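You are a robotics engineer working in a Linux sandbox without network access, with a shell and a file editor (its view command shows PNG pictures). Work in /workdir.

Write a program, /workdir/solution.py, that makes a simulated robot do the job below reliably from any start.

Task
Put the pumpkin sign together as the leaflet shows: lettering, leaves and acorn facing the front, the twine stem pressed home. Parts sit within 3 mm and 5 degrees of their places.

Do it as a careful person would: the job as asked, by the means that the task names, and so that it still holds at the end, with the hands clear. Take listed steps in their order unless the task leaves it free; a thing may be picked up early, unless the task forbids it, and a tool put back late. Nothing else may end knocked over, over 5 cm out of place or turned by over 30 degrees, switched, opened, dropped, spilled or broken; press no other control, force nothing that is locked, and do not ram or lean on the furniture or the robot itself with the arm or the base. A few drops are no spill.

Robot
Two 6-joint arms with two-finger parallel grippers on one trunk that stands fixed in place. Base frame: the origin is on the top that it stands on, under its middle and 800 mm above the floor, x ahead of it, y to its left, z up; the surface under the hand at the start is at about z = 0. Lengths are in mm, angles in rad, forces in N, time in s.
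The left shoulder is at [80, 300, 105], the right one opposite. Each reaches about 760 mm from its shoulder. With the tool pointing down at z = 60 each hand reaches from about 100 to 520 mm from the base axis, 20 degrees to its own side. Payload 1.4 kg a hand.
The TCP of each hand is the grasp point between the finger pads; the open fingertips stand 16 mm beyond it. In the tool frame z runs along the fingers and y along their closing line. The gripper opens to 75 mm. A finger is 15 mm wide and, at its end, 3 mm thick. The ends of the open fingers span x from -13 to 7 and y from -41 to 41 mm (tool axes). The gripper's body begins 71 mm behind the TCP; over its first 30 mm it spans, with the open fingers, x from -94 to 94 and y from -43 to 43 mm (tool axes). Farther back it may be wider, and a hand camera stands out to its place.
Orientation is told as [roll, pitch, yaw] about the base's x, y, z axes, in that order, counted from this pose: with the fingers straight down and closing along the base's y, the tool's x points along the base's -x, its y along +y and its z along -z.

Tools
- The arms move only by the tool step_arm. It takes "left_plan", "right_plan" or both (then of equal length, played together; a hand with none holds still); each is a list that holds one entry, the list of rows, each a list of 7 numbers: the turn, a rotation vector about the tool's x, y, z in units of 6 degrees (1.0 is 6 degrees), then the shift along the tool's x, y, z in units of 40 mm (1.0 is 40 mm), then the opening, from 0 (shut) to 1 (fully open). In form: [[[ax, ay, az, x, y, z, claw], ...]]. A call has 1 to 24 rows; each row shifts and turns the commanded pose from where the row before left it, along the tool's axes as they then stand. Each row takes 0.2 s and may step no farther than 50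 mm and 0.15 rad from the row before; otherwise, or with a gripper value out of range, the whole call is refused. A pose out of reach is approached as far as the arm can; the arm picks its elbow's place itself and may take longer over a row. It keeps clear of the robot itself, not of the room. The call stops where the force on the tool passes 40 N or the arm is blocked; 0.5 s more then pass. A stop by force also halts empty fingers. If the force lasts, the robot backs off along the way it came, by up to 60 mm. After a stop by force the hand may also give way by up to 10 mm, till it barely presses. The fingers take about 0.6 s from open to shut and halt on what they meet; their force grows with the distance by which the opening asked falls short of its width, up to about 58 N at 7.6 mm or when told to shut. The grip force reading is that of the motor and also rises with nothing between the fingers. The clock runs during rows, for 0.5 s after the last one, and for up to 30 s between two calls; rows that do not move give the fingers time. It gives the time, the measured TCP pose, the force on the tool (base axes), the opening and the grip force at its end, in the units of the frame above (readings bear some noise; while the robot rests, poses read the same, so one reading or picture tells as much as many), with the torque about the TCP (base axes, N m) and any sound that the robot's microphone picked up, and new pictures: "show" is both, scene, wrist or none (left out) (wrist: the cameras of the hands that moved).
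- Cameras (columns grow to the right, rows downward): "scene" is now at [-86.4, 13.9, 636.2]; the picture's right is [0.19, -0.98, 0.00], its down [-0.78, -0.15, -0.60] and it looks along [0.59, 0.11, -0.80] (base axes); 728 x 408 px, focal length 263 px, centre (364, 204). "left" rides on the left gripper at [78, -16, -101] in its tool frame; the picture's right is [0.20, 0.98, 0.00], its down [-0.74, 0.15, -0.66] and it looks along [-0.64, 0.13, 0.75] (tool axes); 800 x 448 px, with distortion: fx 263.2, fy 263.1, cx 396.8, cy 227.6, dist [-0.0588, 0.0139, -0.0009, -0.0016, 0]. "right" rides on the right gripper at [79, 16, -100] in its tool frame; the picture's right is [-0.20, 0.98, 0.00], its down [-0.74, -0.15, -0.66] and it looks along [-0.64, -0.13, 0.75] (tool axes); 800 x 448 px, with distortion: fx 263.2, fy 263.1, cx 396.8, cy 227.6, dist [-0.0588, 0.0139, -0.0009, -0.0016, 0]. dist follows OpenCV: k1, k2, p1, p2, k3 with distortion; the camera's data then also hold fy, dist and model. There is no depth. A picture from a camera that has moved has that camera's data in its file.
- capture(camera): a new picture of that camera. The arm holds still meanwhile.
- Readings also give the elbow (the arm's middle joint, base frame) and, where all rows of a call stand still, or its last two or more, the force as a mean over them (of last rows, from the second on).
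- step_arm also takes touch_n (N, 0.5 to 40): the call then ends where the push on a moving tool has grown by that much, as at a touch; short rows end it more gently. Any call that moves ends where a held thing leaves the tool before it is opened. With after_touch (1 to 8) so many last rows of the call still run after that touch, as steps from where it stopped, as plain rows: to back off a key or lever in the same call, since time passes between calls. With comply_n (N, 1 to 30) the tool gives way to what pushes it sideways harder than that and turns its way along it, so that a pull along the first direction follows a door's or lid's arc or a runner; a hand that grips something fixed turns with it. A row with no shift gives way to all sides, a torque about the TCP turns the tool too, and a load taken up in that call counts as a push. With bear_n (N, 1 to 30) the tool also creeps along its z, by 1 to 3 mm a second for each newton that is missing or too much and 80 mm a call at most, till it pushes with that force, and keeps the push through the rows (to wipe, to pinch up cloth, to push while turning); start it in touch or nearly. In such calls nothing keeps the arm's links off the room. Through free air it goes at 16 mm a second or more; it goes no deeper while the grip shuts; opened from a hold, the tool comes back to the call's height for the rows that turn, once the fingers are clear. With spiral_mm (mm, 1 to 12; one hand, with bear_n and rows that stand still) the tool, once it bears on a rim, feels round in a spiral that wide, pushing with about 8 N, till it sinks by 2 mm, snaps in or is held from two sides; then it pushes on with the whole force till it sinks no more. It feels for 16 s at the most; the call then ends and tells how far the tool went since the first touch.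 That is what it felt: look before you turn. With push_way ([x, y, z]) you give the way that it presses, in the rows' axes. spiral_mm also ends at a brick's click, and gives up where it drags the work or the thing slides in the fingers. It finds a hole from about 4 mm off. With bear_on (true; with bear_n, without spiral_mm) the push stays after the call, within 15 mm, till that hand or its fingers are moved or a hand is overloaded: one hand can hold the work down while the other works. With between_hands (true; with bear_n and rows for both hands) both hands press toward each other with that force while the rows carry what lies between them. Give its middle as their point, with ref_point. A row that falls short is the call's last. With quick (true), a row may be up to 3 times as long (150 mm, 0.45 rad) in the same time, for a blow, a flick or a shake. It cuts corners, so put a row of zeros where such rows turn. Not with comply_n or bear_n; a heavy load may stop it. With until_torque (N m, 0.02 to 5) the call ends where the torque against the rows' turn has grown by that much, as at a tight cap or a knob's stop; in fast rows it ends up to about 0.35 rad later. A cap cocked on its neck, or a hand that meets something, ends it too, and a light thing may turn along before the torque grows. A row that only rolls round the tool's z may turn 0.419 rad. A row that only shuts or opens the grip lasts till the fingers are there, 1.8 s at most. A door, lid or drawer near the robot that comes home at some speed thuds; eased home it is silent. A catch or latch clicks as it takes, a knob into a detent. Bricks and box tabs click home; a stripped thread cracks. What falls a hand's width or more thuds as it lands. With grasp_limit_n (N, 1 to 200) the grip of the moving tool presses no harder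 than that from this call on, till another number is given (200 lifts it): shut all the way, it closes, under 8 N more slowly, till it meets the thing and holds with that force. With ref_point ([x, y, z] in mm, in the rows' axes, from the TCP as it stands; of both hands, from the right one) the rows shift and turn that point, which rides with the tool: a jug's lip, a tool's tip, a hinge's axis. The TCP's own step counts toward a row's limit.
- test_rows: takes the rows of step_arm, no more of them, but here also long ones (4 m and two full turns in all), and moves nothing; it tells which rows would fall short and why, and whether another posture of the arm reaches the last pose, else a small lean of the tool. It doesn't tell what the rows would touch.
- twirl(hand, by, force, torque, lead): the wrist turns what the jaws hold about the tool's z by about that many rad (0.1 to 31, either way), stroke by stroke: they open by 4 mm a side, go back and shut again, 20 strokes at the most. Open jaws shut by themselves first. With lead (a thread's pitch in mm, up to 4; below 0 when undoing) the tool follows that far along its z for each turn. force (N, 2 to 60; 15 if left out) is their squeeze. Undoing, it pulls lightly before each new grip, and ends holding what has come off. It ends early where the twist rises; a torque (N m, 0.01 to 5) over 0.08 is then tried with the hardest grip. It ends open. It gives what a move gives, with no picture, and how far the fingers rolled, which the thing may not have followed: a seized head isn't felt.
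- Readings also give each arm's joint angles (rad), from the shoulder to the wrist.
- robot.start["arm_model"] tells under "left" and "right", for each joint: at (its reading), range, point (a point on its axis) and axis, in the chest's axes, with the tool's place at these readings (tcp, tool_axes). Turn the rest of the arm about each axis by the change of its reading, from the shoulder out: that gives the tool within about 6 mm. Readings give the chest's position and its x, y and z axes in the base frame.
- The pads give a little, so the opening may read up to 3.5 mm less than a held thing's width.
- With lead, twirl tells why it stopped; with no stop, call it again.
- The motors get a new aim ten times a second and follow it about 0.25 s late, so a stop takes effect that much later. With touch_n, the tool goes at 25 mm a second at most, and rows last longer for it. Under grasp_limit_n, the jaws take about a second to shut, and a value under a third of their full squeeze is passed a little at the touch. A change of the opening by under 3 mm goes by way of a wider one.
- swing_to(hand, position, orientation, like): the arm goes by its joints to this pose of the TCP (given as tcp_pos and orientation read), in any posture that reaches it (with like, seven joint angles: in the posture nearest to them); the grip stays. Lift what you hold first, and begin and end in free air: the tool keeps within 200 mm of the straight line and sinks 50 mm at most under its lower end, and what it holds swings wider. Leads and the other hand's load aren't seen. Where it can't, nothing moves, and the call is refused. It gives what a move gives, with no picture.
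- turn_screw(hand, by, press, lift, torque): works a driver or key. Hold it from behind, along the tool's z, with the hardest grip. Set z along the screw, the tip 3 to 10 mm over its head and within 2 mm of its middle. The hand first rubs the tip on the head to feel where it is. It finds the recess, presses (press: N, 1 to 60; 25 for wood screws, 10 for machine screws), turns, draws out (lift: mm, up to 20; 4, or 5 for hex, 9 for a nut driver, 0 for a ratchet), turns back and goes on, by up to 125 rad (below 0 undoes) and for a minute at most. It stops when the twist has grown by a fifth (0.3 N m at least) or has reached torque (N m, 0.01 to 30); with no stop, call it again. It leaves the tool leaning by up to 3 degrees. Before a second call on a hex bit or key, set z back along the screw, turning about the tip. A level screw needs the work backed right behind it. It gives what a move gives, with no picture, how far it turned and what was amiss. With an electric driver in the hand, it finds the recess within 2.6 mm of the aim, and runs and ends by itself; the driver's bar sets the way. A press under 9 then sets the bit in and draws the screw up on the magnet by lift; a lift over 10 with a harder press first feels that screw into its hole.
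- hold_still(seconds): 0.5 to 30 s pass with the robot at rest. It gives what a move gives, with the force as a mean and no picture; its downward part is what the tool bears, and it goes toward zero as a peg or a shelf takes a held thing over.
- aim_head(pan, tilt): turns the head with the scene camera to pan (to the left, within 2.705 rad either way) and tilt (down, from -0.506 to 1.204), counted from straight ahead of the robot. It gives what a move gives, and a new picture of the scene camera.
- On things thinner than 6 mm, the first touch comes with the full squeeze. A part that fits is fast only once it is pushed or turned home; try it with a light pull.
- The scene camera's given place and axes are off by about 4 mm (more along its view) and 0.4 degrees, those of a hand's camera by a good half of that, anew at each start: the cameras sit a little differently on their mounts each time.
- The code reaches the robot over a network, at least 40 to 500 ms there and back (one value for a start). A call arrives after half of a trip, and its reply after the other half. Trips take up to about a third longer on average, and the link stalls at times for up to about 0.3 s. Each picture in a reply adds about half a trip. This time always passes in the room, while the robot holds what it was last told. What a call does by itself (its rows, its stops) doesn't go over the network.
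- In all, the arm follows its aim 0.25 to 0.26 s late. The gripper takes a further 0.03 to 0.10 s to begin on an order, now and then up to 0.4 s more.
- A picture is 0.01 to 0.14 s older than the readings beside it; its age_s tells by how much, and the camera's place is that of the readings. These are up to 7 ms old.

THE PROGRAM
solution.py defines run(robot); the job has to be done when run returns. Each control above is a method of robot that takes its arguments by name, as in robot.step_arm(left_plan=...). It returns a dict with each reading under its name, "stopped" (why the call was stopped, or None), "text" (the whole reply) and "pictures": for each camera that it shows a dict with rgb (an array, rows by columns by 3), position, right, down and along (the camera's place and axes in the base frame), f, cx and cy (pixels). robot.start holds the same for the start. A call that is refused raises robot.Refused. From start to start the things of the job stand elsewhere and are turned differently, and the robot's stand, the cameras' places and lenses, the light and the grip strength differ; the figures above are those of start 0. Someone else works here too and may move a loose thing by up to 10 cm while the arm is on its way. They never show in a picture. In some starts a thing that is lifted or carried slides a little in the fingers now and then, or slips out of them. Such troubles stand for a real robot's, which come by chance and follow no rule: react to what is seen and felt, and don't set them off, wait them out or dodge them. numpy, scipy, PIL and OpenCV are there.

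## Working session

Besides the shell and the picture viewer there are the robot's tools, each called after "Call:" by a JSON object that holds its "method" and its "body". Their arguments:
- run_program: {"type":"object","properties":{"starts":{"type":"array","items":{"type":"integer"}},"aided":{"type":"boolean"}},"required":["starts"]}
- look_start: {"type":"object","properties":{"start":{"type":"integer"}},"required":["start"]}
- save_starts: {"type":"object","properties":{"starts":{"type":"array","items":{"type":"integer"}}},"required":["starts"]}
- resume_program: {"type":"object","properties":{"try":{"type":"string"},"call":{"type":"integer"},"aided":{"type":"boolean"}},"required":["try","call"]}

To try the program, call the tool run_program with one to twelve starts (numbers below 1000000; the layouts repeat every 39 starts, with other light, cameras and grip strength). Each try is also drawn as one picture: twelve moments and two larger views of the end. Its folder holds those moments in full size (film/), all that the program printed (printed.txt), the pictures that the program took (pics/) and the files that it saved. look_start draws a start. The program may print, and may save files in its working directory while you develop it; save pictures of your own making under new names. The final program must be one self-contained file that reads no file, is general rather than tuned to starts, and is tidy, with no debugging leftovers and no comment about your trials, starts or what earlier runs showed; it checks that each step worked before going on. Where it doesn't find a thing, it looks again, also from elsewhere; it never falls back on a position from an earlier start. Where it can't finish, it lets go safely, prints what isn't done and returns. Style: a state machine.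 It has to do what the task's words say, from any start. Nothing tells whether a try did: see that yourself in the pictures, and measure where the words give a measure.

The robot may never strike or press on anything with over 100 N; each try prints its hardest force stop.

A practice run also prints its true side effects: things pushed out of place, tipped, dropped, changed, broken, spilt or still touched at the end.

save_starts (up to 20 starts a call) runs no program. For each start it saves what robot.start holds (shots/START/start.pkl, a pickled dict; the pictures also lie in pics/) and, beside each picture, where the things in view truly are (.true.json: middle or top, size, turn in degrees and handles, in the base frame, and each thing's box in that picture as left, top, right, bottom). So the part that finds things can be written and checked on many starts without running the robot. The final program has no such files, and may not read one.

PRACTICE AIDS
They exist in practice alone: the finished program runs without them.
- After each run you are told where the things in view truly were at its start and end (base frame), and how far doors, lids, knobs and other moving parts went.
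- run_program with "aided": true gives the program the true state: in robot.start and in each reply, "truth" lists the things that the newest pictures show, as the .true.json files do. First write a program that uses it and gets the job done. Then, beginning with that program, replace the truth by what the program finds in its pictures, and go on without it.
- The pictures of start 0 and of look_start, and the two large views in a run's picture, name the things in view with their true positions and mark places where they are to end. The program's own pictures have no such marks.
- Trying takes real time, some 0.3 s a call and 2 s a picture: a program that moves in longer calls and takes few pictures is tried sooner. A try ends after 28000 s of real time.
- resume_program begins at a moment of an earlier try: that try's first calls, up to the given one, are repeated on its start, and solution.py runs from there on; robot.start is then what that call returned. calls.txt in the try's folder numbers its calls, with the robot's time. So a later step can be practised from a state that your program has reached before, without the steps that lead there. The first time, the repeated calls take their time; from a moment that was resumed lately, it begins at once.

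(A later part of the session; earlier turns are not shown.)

Call:
{"method": "run_program", "body": {"starts": [49,75,76,93,97,66]}}

```text
start 49: the program ran to its end; ended at 620 s after 400 calls; force stops 0; side effects: none; picture: runs/022_start49/film.png
truly, at the start (base frame, mm): slotted sign foot middle [219.0, 136.0, 16.0], turned -67.0 degrees; pumpkin-shaped sign board middle [337.0, 365.0, 87.0], turned -84.0 degrees; acorn spray middle [355.0, 106.0, 16.0], turned -27.0 degrees; leaf spray middle [273.0, -96.0, 51.0], turned -76.0 degrees; twine stem middle [367.0, -17.0, 39.0], turned 14.0 degrees; fabric maple leaf middle [402.0, -302.0, 0.0], its own corners [[419.0, -342.0, 0.0], [423.0, -264.0, 0.0], [379.0, -258.0, 0.0], [374.0, -343.0, 0.0]], 100% lying open; sign rest middle [337.0, 366.0, 14.0], turned -84.0 degrees; fabric maple leaf middle [517.0, -335.0, 0.0], its own corners [[538.0, -374.0, 0.0], [535.0, -295.0, 0.0], [490.0, -294.0, 0.0], [493.0, -379.0, 0.0]], 100% lying open; fabric maple leaf middle [332.0, -401.0, 0.0], its own corners [[334.0, -445.0, 0.0], [366.0, -372.0, 0.0], [326.0, -351.0, 0.0], [292.0, -430.0, 0.0]], 100% lying open; fabric maple leaf middle [265.0, -313.0, 0.0], its own corners [[306.0, -299.0, 0.0], [228.0, -289.0, 0.0], [219.0, -333.0, 0.0], [304.0, -344.0, 0.0]], 100% lying open; fabric maple leaf middle [447.0, -437.0, 0.0], its own corners [[452.0, -481.0, 0.0], [479.0, -407.0, 0.0], [438.0, -388.0, 0.0], [408.0, -468.0, 0.0]], 100% lying open; sign leaflet middle [591.0, 155.0, 133.0], turned -90.0 degrees; large pine cone middle [625.0, -284.0, 31.0], turned 0.0 degrees; sign trimmings board middle [332.0, -82.0, 13.0], turned -76.0 degrees; fabric maple leaf middle [565.0, -469.0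, 0.0], its own corners [[532.0, -440.0, 0.0], [562.0, -513.0, 0.0], [605.0, -498.0, 0.0], [572.0, -419.0, 0.0]], 100% lying open; fabric maple leaf middle [259.0, -508.0, 0.0], its own corners [[302.0, -509.0, 0.0], [233.0, -472.0, 0.0], [209.0, -510.0, 0.0], [285.0, -550.0, 0.0]], 100% lying open
truly, at the end (base frame, mm): slotted sign foot middle [152.0, -2.0, 16.0], turned -90.0 degrees; pumpkin-shaped sign board middle [152.0, -2.0, 92.0], turned -90.0 degrees; acorn spray middle [145.0, 54.0, 198.0], turned -90.0 degrees; leaf spray middle [152.0, -58.0, 198.0], turned -90.0 degrees; twine stem middle [152.0, -2.0, 178.0], turned -22.0 degrees; sign rest middle [337.0, 366.0, 14.0], turned -84.0 degrees; fabric maple leaf middle [259.0, -508.0, 0.0], its own corners [[302.0, -509.0, 0.0], [233.0, -472.0, 0.0], [209.0, -510.0, 0.0], [285.0, -550.0, 0.0]], 100% lying open; fabric maple leaf middle [332.0, -401.0, 0.0], its own corners [[334.0, -445.0, 0.0], [366.0, -372.0, 0.0], [326.0, -351.0, 0.0], [292.0, -430.0, 0.0]], 100% lying open; fabric maple leaf middle [265.0, -313.0, 0.0], its own corners [[306.0, -299.0, 0.0], [228.0, -289.0, 0.0], [219.0, -333.0, 0.0], [304.0, -344.0, 0.0]], 100% lying open; mini pumpkin middle [330.0, 595.0, 36.0], turned -5.0 degrees; tall foam gourd middle [320.0, 667.0, 75.0], turned -76.0 degrees; wooden crate middle [300.0, 660.0, 55.0], turned 0.0 degrees; fabric maple leaf middle [402.0, -302.0, 0.0], its own corners [[419.0, -342.0, 0.0], [423.0, -264.0, 0.0], [379.0, -258.0, 0.0], [374.0, -343.0, 0.0]], 100% lying open; fabric maple leaf middle [447.0, -437.0, 0.0], its own corners [[452.0, -481.0, 0.0], [479.0, -407.0, 0.0], [438.0, -388.0, 0.0], [408.0, -468.0, 0.0]], 100% lying open
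truly, parts that move: middle bench drawer slides from 0 (shut) to 360 (open) mm: 0 at the start, 0 to 0 on the way, 0 at the end; right bench drawer slides from 0 (shut) to 360 (open) mm: 0 at the start, 0 to 0 on the way, 0 at the end; lantern door turns from 0 (shut) to 120 (open) degrees: 0 at the start, 0 to 0 on the way, 0 at the end
The sign is put together.
real 882 cpu 143 {'aim_head': 2, 'step_arm': 430, 'hold_still': 85, 'capture': 185}

start 75: the program ran to its end; ended at 937 s after 485 calls; force stops 0; side effects: none; picture: runs/022_start75/film.png
truly, at the start (base frame, mm): slotted sign foot middle [338.0, 255.0, 16.0], turned -27.0 degrees; pumpkin-shaped sign board middle [308.0, 476.0, 87.0], turned -97.0 degrees; acorn spray middle [496.0, -96.0, 16.0], turned -20.0 degrees; leaf spray middle [248.0, 25.0, 51.0], turned -76.0 degrees; twine stem middle [341.0, 104.0, 39.0], turned 14.0 degrees; fabric maple leaf middle [447.0, -337.0, 0.0], its own corners [[452.0, -381.0, 0.0], [479.0, -307.0, 0.0], [438.0, -288.0, 0.0], [408.0, -368.0, 0.0]], 100% lying open; fabric maple leaf middle [332.0, -301.0, 0.0], its own corners [[334.0, -345.0, 0.0], [366.0, -272.0, 0.0], [326.0, -251.0, 0.0], [292.0, -330.0, 0.0]], 100% lying open; fabric maple leaf middle [402.0, -202.0, 0.0], its own corners [[419.0, -242.0, 0.0], [423.0, -164.0, 0.0], [379.0, -158.0, 0.0], [374.0, -243.0, 0.0]], 100% lying open; fabric maple leaf middle [517.0, -235.0, 0.0], its own corners [[538.0, -274.0, 0.0], [535.0, -195.0, 0.0], [490.0, -194.0, 0.0], [493.0, -279.0, 0.0]], 100% lying open; fabric maple leaf middle [265.0, -213.0, 0.0], its own corners [[306.0, -199.0, 0.0], [228.0, -189.0, 0.0], [219.0, -233.0, 0.0], [304.0, -244.0, 0.0]], 100%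 lying open; sign leaflet middle [579.0, 206.0, 133.0], turned -88.0 degrees; fabric maple leaf middle [259.0, -408.0, 0.0], its own corners [[302.0, -409.0, 0.0], [233.0, -372.0, 0.0], [209.0, -410.0, 0.0], [285.0, -450.0, 0.0]], 100% lying open; fabric maple leaf middle [565.0, -369.0, 0.0], its own corners [[532.0, -340.0, 0.0], [562.0, -413.0, 0.0], [605.0, -398.0, 0.0], [572.0, -319.0, 0.0]], 100% lying open; sign rest middle [308.0, 477.0, 14.0], turned -97.0 degrees; large pine cone middle [625.0, -184.0, 31.0], turned 0.0 degrees; large pine cone middle [655.0, -350.0, 35.0], turned 140.0 degrees
truly, at the end (base frame, mm): slotted sign foot middle [131.0, 0.0, 16.0], turned -90.0 degrees; pumpkin-shaped sign board middle [131.0, 0.0, 92.0], turned -90.0 degrees; acorn spray middle [123.0, 56.0, 198.0], turned -90.0 degrees; leaf spray middle [130.0, -56.0, 198.0], turned -90.0 degrees; twine stem middle [131.0, 0.0, 178.0], turned -10.0 degrees; fabric maple leaf middle [259.0, -408.0, 0.0], its own corners [[302.0, -409.0, 0.0], [233.0, -372.0, 0.0], [209.0, -410.0, 0.0], [285.0, -450.0, 0.0]], 100% lying open; sign rest middle [308.0, 477.0, 14.0], turned -96.0 degrees; fabric maple leaf middle [332.0, -301.0, 0.0], its own corners [[334.0, -345.0, 0.0], [366.0, -272.0, 0.0], [326.0, -251.0, 0.0], [292.0, -330.0, 0.0]], 100% lying open; fabric maple leaf middle [265.0, -213.0, 0.0], its own corners [[306.0, -199.0, 0.0], [228.0, -189.0, 0.0], [219.0, -233.0, 0.0], [304.0, -244.0, 0.0]], 100% lying open; fabric maple leaf middle [447.0, -337.0, 0.0], its own corners [[452.0, -381.0, 0.0], [479.0, -307.0, 0.0], [438.0, -288.0, 0.0], [408.0, -368.0, 0.0]], 100% lying open
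truly, parts that move: middle bench drawer slides from 0 (shut) to 360 (open) mm: 0 at the start, 0 to 0 on the way, 0 at the end; right bench drawer slides from 0 (shut) to 360 (open) mm: 0 at the start, 0 to 0 on the way, 0 at the end; lantern door turns from 0 (shut) to 120 (open) degrees: 0 at the start, 0 to 0 on the way, 0 at the end
The sign is put together.
real 1229 cpu 168 {'aim_head': 2, 'step_arm': 645, 'hold_still': 124, 'capture': 251}

start 76: the program ran to its end; ended at 897 s after 619 calls; force stops 0; side effects: none; picture: runs/022_start76/film.png
truly, at the start (base frame, mm): slotted sign foot middle [239.0, 218.0, 16.0], turned 22.0 degrees; pumpkin-shaped sign board middle [307.0, 446.0, 87.0], turned -101.0 degrees; acorn spray middle [157.0, -62.0, 16.0], turned -91.0 degrees; leaf spray middle [300.0, 3.0, 51.0], turned -87.0 degrees; twine stem middle [385.0, 138.0, 10.0], turned 178.0 degrees; fabric maple leaf middle [447.0, -337.0, 0.0], its own corners [[452.0, -381.0, 0.0], [479.0, -307.0, 0.0], [438.0, -288.0, 0.0], [408.0, -368.0, 0.0]], 100% lying open; fabric maple leaf middle [332.0, -301.0, 0.0], its own corners [[334.0, -345.0, 0.0], [366.0, -272.0, 0.0], [326.0, -251.0, 0.0], [292.0, -330.0, 0.0]], 100% lying open; fabric maple leaf middle [402.0, -202.0, 0.0], its own corners [[419.0, -242.0, 0.0], [423.0, -164.0, 0.0], [379.0, -158.0, 0.0], [374.0, -243.0, 0.0]], 100% lying open; fabric maple leaf middle [517.0, -235.0, 0.0], its own corners [[538.0, -274.0, 0.0], [535.0, -195.0, 0.0], [490.0, -194.0, 0.0], [493.0, -279.0, 0.0]], 100% lying open; fabric maple leaf middle [265.0, -213.0, 0.0], its own corners [[306.0, -199.0, 0.0], [228.0, -189.0, 0.0], [219.0, -233.0, 0.0], [304.0, -244.0, 0.0]], 100%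 lying open; sign leaflet middle [583.0, 219.0, 133.0], turned -90.0 degrees; sign rest middle [307.0, 446.0, 14.0], turned -101.0 degrees; fabric maple leaf middle [259.0, -408.0, 0.0], its own corners [[302.0, -409.0, 0.0], [233.0, -372.0, 0.0], [209.0, -410.0, 0.0], [285.0, -450.0, 0.0]], 100% lying open; fabric maple leaf middle [565.0, -369.0, 0.0], its own corners [[532.0, -340.0, 0.0], [562.0, -413.0, 0.0], [605.0, -398.0, 0.0], [572.0, -319.0, 0.0]], 100% lying open; large pine cone middle [625.0, -184.0, 31.0], turned 0.0 degrees; large pine cone middle [655.0, -350.0, 35.0], turned 140.0 degrees
truly, at the end (base frame, mm): slotted sign foot middle [193.0, 1.0, 16.0], turned -90.0 degrees; pumpkin-shaped sign board middle [193.0, 0.0, 92.0], turned -90.0 degrees; acorn spray middle [185.0, 56.0, 198.0], turned -90.0 degrees; leaf spray middle [193.0, -55.0, 198.0], turned -90.0 degrees; twine stem middle [193.0, 1.0, 178.0], turned -23.0 degrees; fabric maple leaf middle [259.0, -408.0, 0.0], its own corners [[302.0, -409.0, 0.0], [233.0, -372.0, 0.0], [209.0, -410.0, 0.0], [285.0, -450.0, 0.0]], 100% lying open; sign rest middle [307.0, 446.0, 14.0], turned -101.0 degrees; fabric maple leaf middle [332.0, -301.0, 0.0], its own corners [[334.0, -345.0, 0.0], [366.0, -272.0, 0.0], [326.0, -251.0, 0.0], [292.0, -330.0, 0.0]], 100% lying open; fabric maple leaf middle [265.0, -213.0, 0.0], its own corners [[306.0, -199.0, 0.0], [228.0, -189.0, 0.0], [219.0, -233.0, 0.0], [304.0, -244.0, 0.0]], 100% lying open; fabric maple leaf middle [447.0, -337.0, 0.0], its own corners [[452.0, -381.0, 0.0], [479.0, -307.0, 0.0], [438.0, -288.0, 0.0], [408.0, -368.0, 0.0]], 100% lying open; fabric maple leaf middle [402.0, -202.0, 0.0], its own corners [[419.0, -242.0, 0.0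], [423.0, -164.0, 0.0], [379.0, -158.0, 0.0], [374.0, -243.0, 0.0]], 100% lying open
truly, parts that move: middle bench drawer slides from 0 (shut) to 360 (open) mm: 0 at the start, 0 to 0 on the way, 0 at the end; right bench drawer slides from 0 (shut) to 360 (open) mm: 0 at the start, 0 to 0 on the way, 0 at the end; lantern door turns from 0 (shut) to 120 (open) degrees: 0 at the start, 0 to 0 on the way, 0 at the end
the left arm was stopped: stopped in row 12 (left hand): the held thing left the tool; the commanded pose is now the measured one
the foot is not where it was
the left arm was stopped: stopped in row 12 (left hand): the held thing left the tool; the commanded pose is now the measured one
The sign is put together.
real 1220 cpu 167 {'aim_head': 2, 'step_arm': 635, 'hold_still': 126, 'capture': 251, 'swing_to': 5}

start 93: the program ran to its end; ended at 1132 s after 575 calls; force stops 0; side effects: none; picture: runs/022_start93/film.png
truly, at the start (base frame, mm): slotted sign foot middle [235.0, 8.0, 16.0], turned 178.0 degrees; pumpkin-shaped sign board middle [317.0, 234.0, 87.0], turned -104.0 degrees; acorn spray middle [238.0, -121.0, 16.0], turned 34.0 degrees; leaf spray middle [274.0, -253.0, 51.0], turned -94.0 degrees; twine stem middle [497.0, -205.0, 10.0], turned -95.0 degrees; sign trimmings board middle [334.0, -258.0, 13.0], turned -94.0 degrees; sign rest middle [317.0, 234.0, 14.0], turned -103.0 degrees; mini pumpkin middle [330.0, 445.0, 36.0], turned -5.0 degrees; fabric maple leaf middle [402.0, -452.0, 0.0], its own corners [[419.0, -492.0, 0.0], [423.0, -414.0, 0.0], [379.0, -408.0, 0.0], [374.0, -493.0, 0.0]], 100% lying open; mini pumpkin middle [267.0, 430.0, 36.0], turned 118.0 degrees; mini pumpkin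 middle [540.0, 445.0, 36.0], turned 141.0 degrees; tall foam gourd middle [320.0, 517.0, 75.0], turned -76.0 degrees; fabric maple leaf middle [265.0, -463.0, 0.0], its own corners [[306.0, -449.0, 0.0], [228.0, -439.0, 0.0], [219.0, -483.0, 0.0], [304.0, -494.0, 0.0]], 100% lying open; wooden crate middle [300.0, 510.0, 55.0], turned 0.0 degrees; fabric maple leaf middle [517.0, -485.0, 0.0], its own corners [[538.0, -524.0, 0.0], [535.0, -445.0, 0.0], [490.0, -444.0, 0.0], [493.0, -529.0, 0.0]], 100% lying open; wooden crate middle [510.0, 510.0, 55.0], turned 0.0 degrees
truly, at the end (base frame, mm): slotted sign foot middle [318.0, 0.0, 16.0], turned 179.0 degrees; pumpkin-shaped sign board middle [317.0, 234.0, 87.0], turned -104.0 degrees; acorn spray middle [238.0, -121.0, 16.0], turned 34.0 degrees; leaf spray middle [274.0, -253.0, 51.0], turned -94.0 degrees; twine stem middle [497.0, -205.0, 10.0], turned -95.0 degrees; tall foam gourd middle [320.0, 517.0, 75.0], turned -76.0 degrees; mini pumpkin middle [267.0, 430.0, 36.0], turned 118.0 degrees; wooden crate middle [300.0, 510.0, 55.0], turned 0.0 degrees; mini pumpkin middle [330.0, 445.0, 36.0], turned -5.0 degrees; fabric maple leaf middle [265.0, -463.0, 0.0], its own corners [[306.0, -449.0, 0.0], [228.0, -439.0, 0.0], [219.0, -483.0, 0.0], [304.0, -494.0, 0.0]], 100% lying open; sign rest middle [317.0, 234.0, 14.0], turned -103.0 degrees; fabric maple leaf middle [332.0, -551.0, 0.0], its own corners [[334.0, -595.0, 0.0], [366.0, -522.0, 0.0], [326.0, -501.0, 0.0], [292.0, -580.0, 0.0]], 100% lying open; sign trimmings board middle [334.0, -258.0, 13.0], turned -94.0 degrees; fabric maple leaf middle [402.0, -452.0, 0.0], its own corners [[419.0, -492.0, 0.0], [423.0, -414.0, 0.0], [379.0, -408.0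, 0.0], [374.0, -493.0, 0.0]], 100% lying open; tall foam gourd middle [490.0, 592.0, 76.0], turned 39.0 degrees; wooden crate middle [510.0, 510.0, 55.0], turned 0.0 degrees
truly, parts that move: lantern door turns from 0 (shut) to 120 (open) degrees: 0 at the start, 0 to 0 on the way, 0 at the end
not to be seen: stem
not to be seen: stem
not to be seen: stem
not to be seen: stem
not to be seen: stem
not to be seen: stem
not to be seen: stem
not to be seen: stem
not to be seen: stem
not to be seen: stem
Not in place: foot, board, stem, acorn spray, leaf spray
real 1233 cpu 189 {'aim_head': 2, 'step_arm': 633, 'hold_still': 147, 'capture': 213, 'swing_to': 24}

start 97: the program ran to its end; ended at 709 s after 475 calls; force stops 0; side effects: none; picture: runs/022_start97/film.png
truly, at the start (base frame, mm): slotted sign foot middle [212.0, 188.0, 16.0], turned 124.0 degrees; pumpkin-shaped sign board middle [286.0, 437.0, 87.0], turned -92.0 degrees; acorn spray middle [113.0, -41.0, 16.0], turned -55.0 degrees; leaf spray middle [230.0, -55.0, 51.0], turned -90.0 degrees; twine stem middle [340.0, 0.0, 39.0], turned 0.0 degrees; fabric maple leaf middle [352.0, -252.0, 0.0], its own corners [[369.0, -292.0, 0.0], [373.0, -214.0, 0.0], [329.0, -208.0, 0.0], [324.0, -293.0, 0.0]], 100% lying open; fabric maple leaf middle [467.0, -285.0, 0.0], its own corners [[488.0, -324.0, 0.0], [485.0, -245.0, 0.0], [440.0, -244.0, 0.0], [443.0, -329.0, 0.0]], 100% lying open; sign leaflet middle [504.0, 138.0, 133.0], turned -90.0 degrees; fabric maple leaf middle [397.0, -387.0, 0.0], its own corners [[402.0, -431.0, 0.0], [429.0, -357.0, 0.0], [388.0, -338.0, 0.0], [358.0, -418.0, 0.0]], 100% lying open; fabric maple leaf middle [282.0, -351.0, 0.0],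 its own corners [[284.0, -395.0, 0.0], [316.0, -322.0, 0.0], [276.0, -301.0, 0.0], [242.0, -380.0, 0.0]], 100% lying open; fabric maple leaf middle [515.0, -419.0, 0.0], its own corners [[482.0, -390.0, 0.0], [512.0, -463.0, 0.0], [555.0, -448.0, 0.0], [522.0, -369.0, 0.0]], 100% lying open; large pine cone middle [575.0, -234.0, 31.0], turned 0.0 degrees; fabric maple leaf middle [215.0, -263.0, 0.0], its own corners [[256.0, -249.0, 0.0], [178.0, -239.0, 0.0], [169.0, -283.0, 0.0], [254.0, -294.0, 0.0]], 100% lying open; large pine cone middle [620.0, -306.0, 33.0], turned 70.0 degrees; large pine cone middle [605.0, -400.0, 35.0], turned 140.0 degrees; sign rest middle [286.0, 437.0, 14.0], turned -92.0 degrees
truly, at the end (base frame, mm): slotted sign foot middle [132.0, 99.0, 16.0], turned 90.0 degrees; pumpkin-shaped sign board middle [132.0, 98.0, 92.0], turned -90.0 degrees; acorn spray middle [123.0, 154.0, 198.0], turned -90.0 degrees; leaf spray middle [132.0, 43.0, 198.0], turned -89.0 degrees; twine stem middle [132.0, 98.0, 178.0], turned 125.0 degrees; sign rest middle [286.0, 437.0, 14.0], turned -92.0 degrees; fabric maple leaf middle [209.0, -458.0, 0.0], its own corners [[252.0, -459.0, 0.0], [183.0, -422.0, 0.0], [159.0, -460.0, 0.0], [235.0, -500.0, 0.0]], 100% lying open; fabric maple leaf middle [282.0, -351.0, 0.0], its own corners [[284.0, -395.0, 0.0], [316.0, -322.0, 0.0], [276.0, -301.0, 0.0], [242.0, -380.0, 0.0]], 100% lying open; fabric maple leaf middle [215.0, -263.0, 0.0], its own corners [[256.0, -249.0, 0.0], [178.0, -239.0, 0.0], [169.0, -283.0, 0.0], [254.0, -294.0, 0.0]], 100% lying open; fabric maple leaf middle [397.0, -387.0, 0.0], its own corners [[402.0, -431.0, 0.0], [429.0, -357.0, 0.0], [388.0, -338.0, 0.0], [358.0,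 -418.0, 0.0]], 100% lying open; mini pumpkin middle [280.0, 645.0, 36.0], turned -5.0 degrees; fabric maple leaf middle [352.0, -252.0, 0.0], its own corners [[369.0, -292.0, 0.0], [373.0, -214.0, 0.0], [329.0, -208.0, 0.0], [324.0, -293.0, 0.0]], 100% lying open; tall foam gourd middle [270.0, 717.0, 75.0], turned -76.0 degrees; wooden crate middle [250.0, 710.0, 55.0], turned 0.0 degrees; fabric maple leaf middle [467.0, -285.0, 0.0], its own corners [[488.0, -324.0, 0.0], [485.0, -245.0, 0.0], [440.0, -244.0, 0.0], [443.0, -329.0, 0.0]], 100% lying open
truly, parts that move: middle bench drawer slides from 0 (shut) to 360 (open) mm: 0 at the start, 0 to 0 on the way, 0 at the end; lantern door turns from 0 (shut) to 120 (open) degrees: 0 at the start, 0 to 0 on the way, 0 at the end
The sign is put together.
real 1003 cpu 124 {'aim_head': 2, 'step_arm': 528, 'hold_still': 106, 'capture': 211}

start 66: the program ran to its end; ended at 892 s after 566 calls; force stops 0; side effects: none; picture: runs/022_start66/film.png
truly, at the start (base frame, mm): slotted sign foot middle [295.0, 223.0, 16.0], turned 159.0 degrees; pumpkin-shaped sign board middle [302.0, 438.0, 87.0], turned -78.0 degrees; acorn spray middle [211.0, 6.0, 16.0], turned -18.0 degrees; leaf spray middle [279.0, -12.0, 51.0], turned -88.0 degrees; twine stem middle [430.0, 79.0, 39.0], turned 74.0 degrees; fabric maple leaf middle [447.0, -337.0, 0.0], its own corners [[452.0, -381.0, 0.0], [479.0, -307.0, 0.0], [438.0, -288.0, 0.0], [408.0, -368.0, 0.0]], 100% lying open; fabric maple leaf middle [332.0, -301.0, 0.0], its own corners [[334.0, -345.0, 0.0], [366.0, -272.0, 0.0], [326.0, -251.0, 0.0], [292.0, -330.0, 0.0]], 100% lying open; fabric maple leaf middle [402.0, -202.0,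 0.0], its own corners [[419.0, -242.0, 0.0], [423.0, -164.0, 0.0], [379.0, -158.0, 0.0], [374.0, -243.0, 0.0]], 100% lying open; sign leaflet middle [562.0, 254.0, 133.0], turned -90.0 degrees; fabric maple leaf middle [517.0, -235.0, 0.0], its own corners [[538.0, -274.0, 0.0], [535.0, -195.0, 0.0], [490.0, -194.0, 0.0], [493.0, -279.0, 0.0]], 100% lying open; fabric maple leaf middle [265.0, -213.0, 0.0], its own corners [[306.0, -199.0, 0.0], [228.0, -189.0, 0.0], [219.0, -233.0, 0.0], [304.0, -244.0, 0.0]], 100% lying open; sign rest middle [302.0, 438.0, 14.0], turned -78.0 degrees; fabric maple leaf middle [259.0, -408.0, 0.0], its own corners [[302.0, -409.0, 0.0], [233.0, -372.0, 0.0], [209.0, -410.0, 0.0], [285.0, -450.0, 0.0]], 100% lying open; fabric maple leaf middle [565.0, -369.0, 0.0], its own corners [[532.0, -340.0, 0.0], [562.0, -413.0, 0.0], [605.0, -398.0, 0.0], [572.0, -319.0, 0.0]], 100% lying open; large pine cone middle [625.0, -184.0, 31.0], turned 0.0 degrees; large pine cone middle [655.0, -350.0, 35.0], turned 140.0 degrees
truly, at the end (base frame, mm): slotted sign foot middle [160.0, 20.0, 16.0], turned 90.0 degrees; pumpkin-shaped sign board middle [160.0, 19.0, 92.0], turned -90.0 degrees; acorn spray middle [152.0, 75.0, 198.0], turned -90.0 degrees; leaf spray middle [159.0, -36.0, 198.0], turned -90.0 degrees; twine stem middle [160.0, 19.0, 178.0], turned 32.0 degrees; sign rest middle [302.0, 438.0, 14.0], turned -78.0 degrees; fabric maple leaf middle [259.0, -408.0, 0.0], its own corners [[302.0, -409.0, 0.0], [233.0, -372.0, 0.0], [209.0, -410.0, 0.0], [285.0, -450.0, 0.0]], 100% lying open; fabric maple leaf middle [332.0, -301.0, 0.0], its own corners [[334.0, -345.0, 0.0], [366.0, -272.0, 0.0], [326.0, -251.0, 0.0], [292.0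, -330.0, 0.0]], 100% lying open; fabric maple leaf middle [265.0, -213.0, 0.0], its own corners [[306.0, -199.0, 0.0], [228.0, -189.0, 0.0], [219.0, -233.0, 0.0], [304.0, -244.0, 0.0]], 100% lying open; fabric maple leaf middle [447.0, -337.0, 0.0], its own corners [[452.0, -381.0, 0.0], [479.0, -307.0, 0.0], [438.0, -288.0, 0.0], [408.0, -368.0, 0.0]], 100% lying open
truly, parts that move: middle bench drawer slides from 0 (shut) to 360 (open) mm: 0 at the start, 0 to 0 on the way, 0 at the end; lantern door turns from 0 (shut) to 120 (open) degrees: 0 at the start, 0 to 0 on the way, 0 at the end; right bench drawer slides from 0 (shut) to 360 (open) mm: 0 at the start, 0 to 0 on the way, 0 at the end
the foot has slipped from the left hand
the acorn spray is not where it was
the right arm finds no free way
The sign is put together.
real 1137 cpu 140 {'aim_head': 2, 'step_arm': 622, 'hold_still': 112, 'capture': 226, 'swing_to': 7}
```

```bash
cd /workdir && cat src/50*.py
```

```text
# ---------------------------------------------------------------- seeing

CONTRAST = np.array([[0.577, 0.577, 0.577], [1.4, -1.4, 0], [0.8, 0.8, -1.6]], np.float32)

# Redness and blueness against the table's, how far they may stray, and the range of brightness.
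TINTS = {GREY: (-0.28, 0.235, 0.055, -0.9, 0.75), TAN: (-0.17, 0.015, 0.05, -1.0, 1.3),
         BROWN: (-0.03, 0.04, 0.05, -1.3, -0.15), TWINE: (-0.085, -0.105, 0.045, -0.8, 0.7),
         BLUE: (-0.61, 0.56, 0.15, -1.9, 0.5), CREAM: (-0.28, 0.185, 0.045, -0.3, 1.6),
         PAPER: (-0.295, 0.26, 0.05, 0.4, 1.6)}


class Camera(Body):
    """A camera on an arm, or on the head."""

    def __init__(self, belief, name, picture, arm=None):
        axes = Rotation.from_matrix(np.c_[picture["right"], picture["down"], picture["along"]])
        T = frame(axes.as_matrix(), picture["position"])
        if arm:
            super().__init__(belief, arm, inv(arm.reading) @ T, sigmas(2.2, 0.003))
        else:
            super().__init__(belief, None, T, sigmas(4, 0.007))
        self.name, self.wood, self.woods = name, np.array([0.45, -0.35, 4.3]), []
        self.focal = np.array([picture["f"], picture.get("fy", picture["f"])])
        self.centre = np.array([picture["cx"], picture["cy"]])
        self.size = np.array(picture["rgb"].shape[1::-1])
        self.distortion = picture.get("dist", (0, 0, 0, 0, 0))

    def project(self, points):
        """Pixels of points in the camera's frame."""
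        k1, k2, p1, p2, k3 = self.distortion
        depth = np.maximum(points[..., 2], 1)
        x, y = np.clip(points[..., 0] / depth, -4, 4), np.clip(points[..., 1] / depth, -4, 4)
        r = x * x + y * y
        scale = 1 + r * (k1 + r * (k2 + r * k3)) + 2 * p1 * y + 2 * p2 * x
        return np.stack([x * scale + p2 * r, y * scale + p1 * r], -1) * self.focal + self.centre

    def shows(self, points, border=6):
        pixels = self.project(points)
        return (points[..., 2] > 25) & np.all((pixels > border) & (pixels < self.size - border), -1)

    def note_wood(self, shades):
        """Keeps the table's colour up to date; all other colours are judged against it."""
        x, y = grid(np.arange(100, 600, 6), np.arange(-650, 650, 6))
        points = carry(inv(self.pose()), np.c_[x, y, 0 * x])
        pixels = self.project(points[self.shows(points)]).astype(int)
        found = shades[pixels[:, 1], pixels[:, 0]]
        self.woods.append(found[(found[:, 0] - found[:, 1] > 0.5) & (found[:, 0] > 0.25) & (found[:, 2] > 3.4)])
        if sum(map(len, self.woods)) > 50:
            self.wood = np.median(np.concatenate(self.woods), 0)


def shades_of(rgb):
    """Redness, blueness and brightness, on a log scale."""
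    red, green, blue = np.moveaxis(np.log(rgb + 2), -1, 0)
    return np.stack([red - green, blue - green, green], -1)


def blurred(image, sigma):
    return cv2.GaussianBlur(image, (0, 0), sigma)


def sample(image, pixels):
    pixels = pixels.astype(np.float32)
    return cv2.remap(image, pixels[..., 0], pixels[..., 1], cv2.INTER_LINEAR)


class Sighting(NamedTuple):
    """A fitted pose; support is the share of its edges that the picture shows where they belong."""
    pose: np.ndarray
    information: np.ndarray
    pull: np.ndarray
    support: float
    rating: float
    length: float
    share: float

    def quality(self):
        return self.support + self.rating / self.length

    def plausible(self):
        return self.support > 0.62 or (self.support > 0.5 and self.quality() > 0.7)

    def convincing(self):
        return self.share > 0.4 and self.support > 0.65 and self.quality() > 0.88


NOT_IN_SIGHT = Sighting(np.eye(4), np.zeros((6, 6)), np.zeros(6), 0.0, 0.0, 1.0, 0.0)


class Marks:
    """Points on a mesh's visible edges, with their outward normals in the picture."""

    def __init__(self, view, mesh, T, spacing):
        camera = view.camera
        places, ways, faces, outline = mesh.edges(inv(T)[:3, 3], spacing / camera.focal[0])
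        points, corners = carry(T, places), carry(T, mesh.corners)
        own = ~hidden(points, corners)
        keep = own & camera.shows(points)
        keep[keep] = ~view.blocked(points[keep])
        self.share = keep.sum() / max(own.sum(), 1)
        places, ways, faces, outline, points = (a[keep] for a in (places, ways, faces, outline, points))
        pixels = camera.project(points)
        normals = unit(camera.project(carry(T, places + 0.1 * ways)) - pixels)[:, ::-1] * (1, -1)
        inward = camera.project(corners[faces].mean(1)) - pixels
        normals *= np.where(np.sum(normals * inward, 1) > 0, -1, 1)[:, None]
        beside = points + np.c_[normals, 0 * faces] * points[:, 2:] * 1.5 / camera.focal[0]
        free = outline & ~hidden(beside * 3, corners)
        keep = free | ~np.isin(mesh.materials[faces], (CREAM, BLUE, DARK))
        self.places, self.normals, self.free = places[keep], normals[keep], free[keep]
        self.materials, self.spacing = mesh.materials[faces][keep], spacing

    def slopes(self, camera, T):
        """How far each point moves along its normal, in pixels, for a step of the pose."""
        steps = np.diag([0.01] * 3 + [1e-4] * 3)
        moved = camera.project(carry(T @ nudge(steps), self.places)) - camera.project(carry(T, self.places))
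        return np.sum(moved * self.normals, -1).T / steps.diagonal()


class View:
    """A picture, valid until the robot moves. Poses are in the camera's frame."""

    def __init__(self, camera, picture, room):
        rgb = picture["rgb"].astype(np.float32)
        self.camera, self.room, self.random = camera, room, room.random
        self.image = blurred(rgb, 0.6) @ CONTRAST.T
        shades = shades_of(blurred(rgb, 0.8))
        camera.note_wood(shades)
        red, blue, bright = np.moveaxis(shades - camera.wood.astype(np.float32), -1, 0)
        tints = np.zeros((DARK + 1,) + red.shape, np.float32)
        for material, (redness, blueness, stray, dimmest, brightest) in TINTS.items():
            beyond = np.maximum(np.maximum(dimmest - bright, bright - brightest), 0) / 0.25
            tints[material] = np.exp(-(((red - redness) ** 2 + (blue - blueness) ** 2) / stray ** 2 + beyond ** 2) / 2)
        self.tints, self.levels = tints, {}
        self.meshes, self.balls = [], np.zeros((0, 4))
        self.seen, self.missed = {}, set()

    def level(self, blur):
        """Edge directions (as doubled angles) and colour classes at one degree of blur."""
        if blur not in self.levels:
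            image = blurred(self.image, blur * 0.8)
            slope = (cv2.Sobel(image, -1, 1, 0) + 1j * cv2.Sobel(image, -1, 0, 1)) * (0.5 + blur) / 8
            faint = 3 + 0.035 * image[..., 0]
            edges = np.sum(slope ** 2, -1) / (np.sum(np.abs(slope) ** 2, -1) + faint ** 2)
            edges[[0, -1]] = edges[:, [0, -1]] = 0
            self.levels[blur] = edges, np.array([blurred(tint, blur * 0.7) for tint in self.tints])
        return self.levels[blur]

    def attend(self, subject):
        """Notes what may stand in front of the subject: the other things and the arms."""
        back, balls = inv(self.camera.pose()), []
        self.meshes = [(thing.shape, back @ thing.pose()) for thing in self.room.things.values()
                       if thing.known and thing is not subject]
        for arm in self.room.arms:
            T = back @ arm.pose()
            self.meshes.append((PALM, T))
            if arm is not subject:
                self.meshes += [(FINGERS[side], T @ shift(y=side * arm.width / 2)) for side in FINGERS]
            centres, radii = arm.balls(arm.joints(), arm.width)
            big = radii > 22
            balls.append(np.c_[carry(back, centres[big]), radii[big]])
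        balls = np.concatenate(balls)
        self.balls = balls[np.linalg.norm(balls[:, :3], axis=1) > balls[:, 3] + 5]

    def blocked(self, points):
        ranges, rays = np.linalg.norm(points, axis=1), unit(points)
        along = rays @ self.balls[:, :3].T
        near = np.sum(self.balls[:, :3] ** 2, 1) - along ** 2 < self.balls[:, 3] ** 2
        covered = (near & (along > 0) & (along < ranges[:, None])).any(1)
        for mesh, T in self.meshes:
            middle = carry(T, mesh.middle)
            reach = np.clip(rays @ middle, 0, ranges)
            near = ~covered & (np.linalg.norm(rays * reach[:, None] - middle, axis=1) < mesh.radius)
            if near.any():
                covered[near] = hidden(points[near], carry(T, mesh.corners))
        return covered

    def rate(self, marks, poses, blur):
        """How well the picture bears out the marks at each pose, as a length of edge in pixels."""
        edges, tints = self.level(blur)
        pixels = self.camera.project(carry(poses, marks.places)) + 0.5

        def cells(offset):
            columns, rows = np.moveaxis((pixels + offset * marks.normals).astype(int), -1, 0)
            return np.clip(rows, 0, edges.shape[0] - 1), np.clip(columns, 0, edges.shape[1] - 1)

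        edge = np.maximum((edges[cells(0)] * (marks.normals @ (1, -1j)) ** 2).real, 0)
        inside, outside = (tints[(marks.materials, *cells(side * (blur + 1)))] for side in (-1, 1))
        coloured = marks.free & (marks.materials < BROWN)
        worth = np.where(coloured, edge * (0.3 + 0.4 * inside) + 0.7 * inside - 0.5 * outside - 0.35, 0.7 * edge - 0.3)
        return worth.sum(-1) * marks.spacing

    def search(self, mesh, T, cov, count=300, blurs=(4, 4, 4, 2, 2, 1)):
        """The best pose near T that a shrinking cloud of guesses finds, and its rating."""
        marks = Marks(self, mesh, T, max(2.0, 0.07 * self.camera.focal[0] * mesh.radius / np.linalg.norm(T[:3, 3])))
        if len(marks.places) < 8:
            return T, -math.inf
        slopes, prior = marks.slopes(self.camera, T), np.linalg.inv(cov)
        grip, best = slopes.T @ slopes / len(slopes), np.zeros((1, 6))
        for turn, blur in enumerate(blurs):
            spread = np.linalg.inv(prior + grip / (0.55 * blur) ** 2) if turn else cov * 1.5
            steps = self.random.normal(size=(count * (1 if turn else 3), 6)) @ np.linalg.cholesky(spread).T
            steps = np.r_[best, steps + best[self.random.integers(len(best), size=len(steps))]]
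            rating = self.rate(marks, T @ nudge(steps), blur)
            rating -= np.sum(steps @ prior * steps, 1) * 0.003 * len(slopes) * marks.spacing
            best = steps[np.argsort(-rating)[:count // 25 + 1]]
        return T @ nudge(best[0]), rating.max()

    def offsets(self, marks, T, reach):
        """For each mark, how far along its normal the likeliest edge lies, and how clear that is."""
        steps = np.arange(-reach - 1, reach + 1.01, 0.5)
        line = self.camera.project(carry(T, marks.places))[:, None] + steps[:, None] * marks.normals[:, None]
        aside = marks.normals[:, None, ::-1] * (1, -1)
        profile = sum(sample(self.image, line + k * aside) for k in (-1, 0, 1)) / 3
        slope = np.linalg.norm(profile[:, 2:] - profile[:, :-2], axis=2)
        before, peak, after, steps = slope[:, :-2], slope[:, 1:-1], slope[:, 2:], steps[2:-2]
        clear = peak / (2.5 + 0.02 * profile[:, 2:-2, 0])
        score = np.where((peak >= after) & (peak > before), np.sqrt(clear), 0) * np.exp(-(steps / reach) ** 2)
        for material in set(marks.materials[marks.free]) & set(TINTS):
            some = marks.free & (marks.materials == material)
            inside, outside = (sample(self.tints[material], line[some, 2:-2] + side * marks.normals[some, None])
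                               for side in (-2, 2))
            score[some] *= 1 + 0.7 * (inside - outside)
        pick = np.arange(len(score)), score.argmax(1)
        bend = np.minimum(before[pick] - 2 * peak[pick] + after[pick], -1e-6)
        offsets = steps[pick[1]] + np.clip(0.25 * (before[pick] - after[pick]) / bend, -0.25, 0.25)
        return offsets, np.clip((clear[pick] - 0.7) / 1.5, 0, 1) * (score[pick] > 0)

    def fit(self, mesh, guess, T, cov, reaches=(4, 3, 3, 2, 2)):
        """Pulls the mesh from guess onto the picture's edges, held back by the prior (T, cov)."""
        prior = np.linalg.inv(cov)
        for reach in reaches:
            marks = Marks(self, mesh, guess, 2.0 if mesh.radius * 4 < np.linalg.norm(guess[:3, 3]) else 3.0)
            if len(marks.places) < 12:
                return NOT_IN_SIGHT
            offsets, clear = self.offsets(marks, guess, reach)
            slopes = np.c_[marks.slopes(self.camera, guess), marks.free]
            behind, step = step_between(guess, T), np.zeros(7)
            for _ in range(3):
                misses = offsets - slopes @ step
                weights = clear / (1 + (misses / (0.3 * reach)) ** 2) * marks.spacing / 2.5
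                information = (slopes.T * weights) @ slopes + np.diag([0] * 6 + [12])
                pull = (slopes.T * weights) @ offsets
                step = np.linalg.solve(information + block_diag(prior, 0), pull + np.r_[prior @ behind, 0])
            guess = guess @ nudge(step[:6])
        swell = information[:6, 6] / information[6, 6]
        information, pull = information[:6, :6] - np.outer(swell, information[6, :6]), pull[:6] - swell * pull[6]
        support = np.mean((np.abs(offsets - slopes @ step) < 0.9) * np.minimum(2 * clear, 1))
        return Sighting(guess, information, pull - information @ step[:6], support,
                        float(self.rate(marks, guess, 1)), len(marks.places) * marks.spacing, marks.share)

    def sight(self, body, mesh, play=0.0, guess=None):
        """Fits the mesh near where the body is expected."""
        T, H = body.seen_from(self.camera)
        cov = body.belief.spread(H) + sigmas(0.1, 0.001) + play
        return self.fit(mesh, self.search(mesh, T, cov)[0] if guess is None else guess, T, cov)

    def learn(self, body, sighting):
        T, H = body.seen_from(self.camera)
        flaws = sigmas(3, 0.015) if body.name == "leaflet" else sigmas(0.12, 0.002)
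        soften = np.linalg.inv(np.eye(6) + sighting.information @ flaws)
        pull = sighting.pull + sighting.information @ step_between(T, sighting.pose)
        body.belief.learn(H, soften @ sighting.information, soften @ pull)
        self.seen[body] = sighting
        self.missed.discard(body)

    def check_fingers(self):
        """Learns from the empty fingers how the camera sits on its hand."""
        arm = self.camera.parent
        self.attend(arm)
        sighting = self.sight(arm, finger_pair(arm.width))
        if sighting.plausible():
            self.learn(arm, sighting)

    def follow(self, thing, rival):
        """Learns from a thing that is where it was, or has shifted within its play. Tells whether it is missed.

        A shift must fit better than staying put, and better than the quality rival.
        """
        self.attend(thing)
        marks = Marks(self, thing.shape, thing.seen_from(self.camera)[0], 4)
        if marks.share < 0.2 or len(marks.places) < 18:
            return False
        still, shifted = self.sight(thing, thing.shape), self.sight(thing, thing.shape, thing.play)
        better = shifted.rating > still.rating + 0.05 * still.length + 8 or not still.plausible()
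        if better and shifted.convincing() and shifted.quality() > rival:
            thing.loosen(thing.play)
            self.learn(thing, shifted)
        elif still.plausible():
            self.learn(thing, still)
        elif marks.share > 0.5 and rival < 0.88:
            self.missed.add(thing)
        return thing in self.missed

    def regain(self, thing, rival):
        """Looks for a held thing that has slid or swung round between the pads."""
        arm, shape = thing.parent, thing.shape
        tool = arm.seen_from(self.camera)[0]
        cov = thing.belief.spread(thing.seen_from(self.camera)[1]) + 3 * thing.play
        swings = tool @ shift(z=8) @ turned(1, np.arange(-6, 7) / 4) @ shift(z=-8) @ thing.local
        swings = sorted(swings, key=lambda T: -self.search(shape, T, cov, 100, (4, 4))[1])[:3]
        best = max((self.fit(shape, self.search(shape, T, cov)[0], T, cov) for T in swings), key=lambda each: each.rating)
        log("   regain", thing.name, best.support, best.quality(), best.share, step_between(thing.local, inv(tool) @ best.pose))
        if best.convincing() and best.quality() > max(rival, self.sight(thing, shape).quality() + 0.25):
            thing.restart(inv(tool) @ best.pose, 3 * thing.play, arm)
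            self.learn(thing, best)

    def spots(self, thing, count):
        """Points on the rays where the thing's colour gathers, the likeliest first."""
        habit, cell = HABITS[thing.name], 4
        x, y = np.meshgrid(np.arange(40, 720, cell), np.arange(-700, 700, cell), indexing="ij")
        places = np.stack([x, y, 0 * x + max(habit.anchor[2], 25)], -1)
        points = carry(inv(self.camera.pose()), places)
        tint = sample(self.level(1)[1][habit.material], self.camera.project(points)) * self.camera.shows(points, 1)
        self.attend(thing)
        tint[tint > 0.1] *= ~self.blocked(points[tint > 0.1])
        response = blurred(tint, 0.3 * habit.size / cell) - blurred(tint, 0.9 * habit.size / cell)
        window = np.ones((int(0.3 * habit.size / cell) * 2 + 1,) * 2)
        peaks = (response == cv2.dilate(response, window)) & (response > 0.04)
        peaks[peaks] = ((box_gaps(places[peaks], *self.room.bounds()) > -20)
                        & (self.room.from_leaflet(thing, places[peaks]) > 28))
        return places[peaks][np.argsort(-response[peaks])[:count]]

    def guesses(self, thing, spots, finalists=14):
        """Tries the thing at the spots in all its stances. Gives (sighting, pose, covariance), best first."""
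        habit, here = HABITS[thing.name], self.camera.pose()
        self.attend(thing)
        doubt, eye, seeds = thing.belief.spread(self.camera.sway()), here[:3, 3], []
        for spot, level, T in itertools.product(spots, self.room.levels(thing), habit.stances):
            anchor = carry(T, habit.anchor)
            place = eye + (spot - eye) * (anchor[2] + level - eye[2]) / (spot[2] - eye[2])
            T = frame(p=place - anchor) @ T
            if not self.room.bears(thing, T, level):
                continue
            own, common = habit.looseness(T, 0.15 * habit.size, 0.2), adjoint(inv(T) @ here)
            cov = own + common @ doubt @ common.T
            seeds.append((self.search(habit.mesh, inv(here) @ T, cov, 40, (4,))[1], T, own, cov))
        found = []
        for _, T, own, cov in sorted(seeds, key=lambda seed: -seed[0])[:finalists]:
            start = inv(here) @ T
            sighting = self.fit(habit.mesh, self.search(habit.mesh, start, cov)[0], start, cov)
            dots = carry(here @ sighting.pose, thing.shape.dots)
            if sighting is not NOT_IN_SIGHT and self.room.from_leaflet(thing, dots).min() > -3:
                found.append((sighting, T, own))
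        return sorted(found, key=lambda guess: -guess[0].rating)

    def discover(self, thing, spots):
        """Looks for the thing at the spots, whichever way it lies. Tells whether it is there."""
        habit = HABITS[thing.name]
        for sighting, stance, cov in self.guesses(thing, spots)[:1]:
            log("   discover", thing.name, sighting.support, sighting.rating / sighting.length, sighting.share, carry(self.camera.pose() @ sighting.pose, habit.anchor), (self.camera.pose() @ sighting.pose)[2, :3])
            if sighting.convincing():
                thing.restart(nearest_stance(stance, self.camera.pose() @ sighting.pose, habit.anchor), cov)
                thing.known, thing.play = True, habit.looseness(thing.pose(), 6, 0.12)
                again = self.sight(thing, habit.mesh, guess=sighting.pose)
                self.learn(thing, again if again.plausible() else sighting)
                return True
        return False


def nearest_stance(stance, T, anchor):
    """The stance, slid and turned on the table to where T is."""
    turn = T[:3, :3] @ stance[:3, :3].T
    stance = turned(2, math.atan2(turn[1, 0] - turn[0, 1], turn[0, 0] + turn[1, 1])) @ stance
    return frame(p=(carry(T, anchor) - carry(stance, anchor)) * (1, 1, 0)) @ stance
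```

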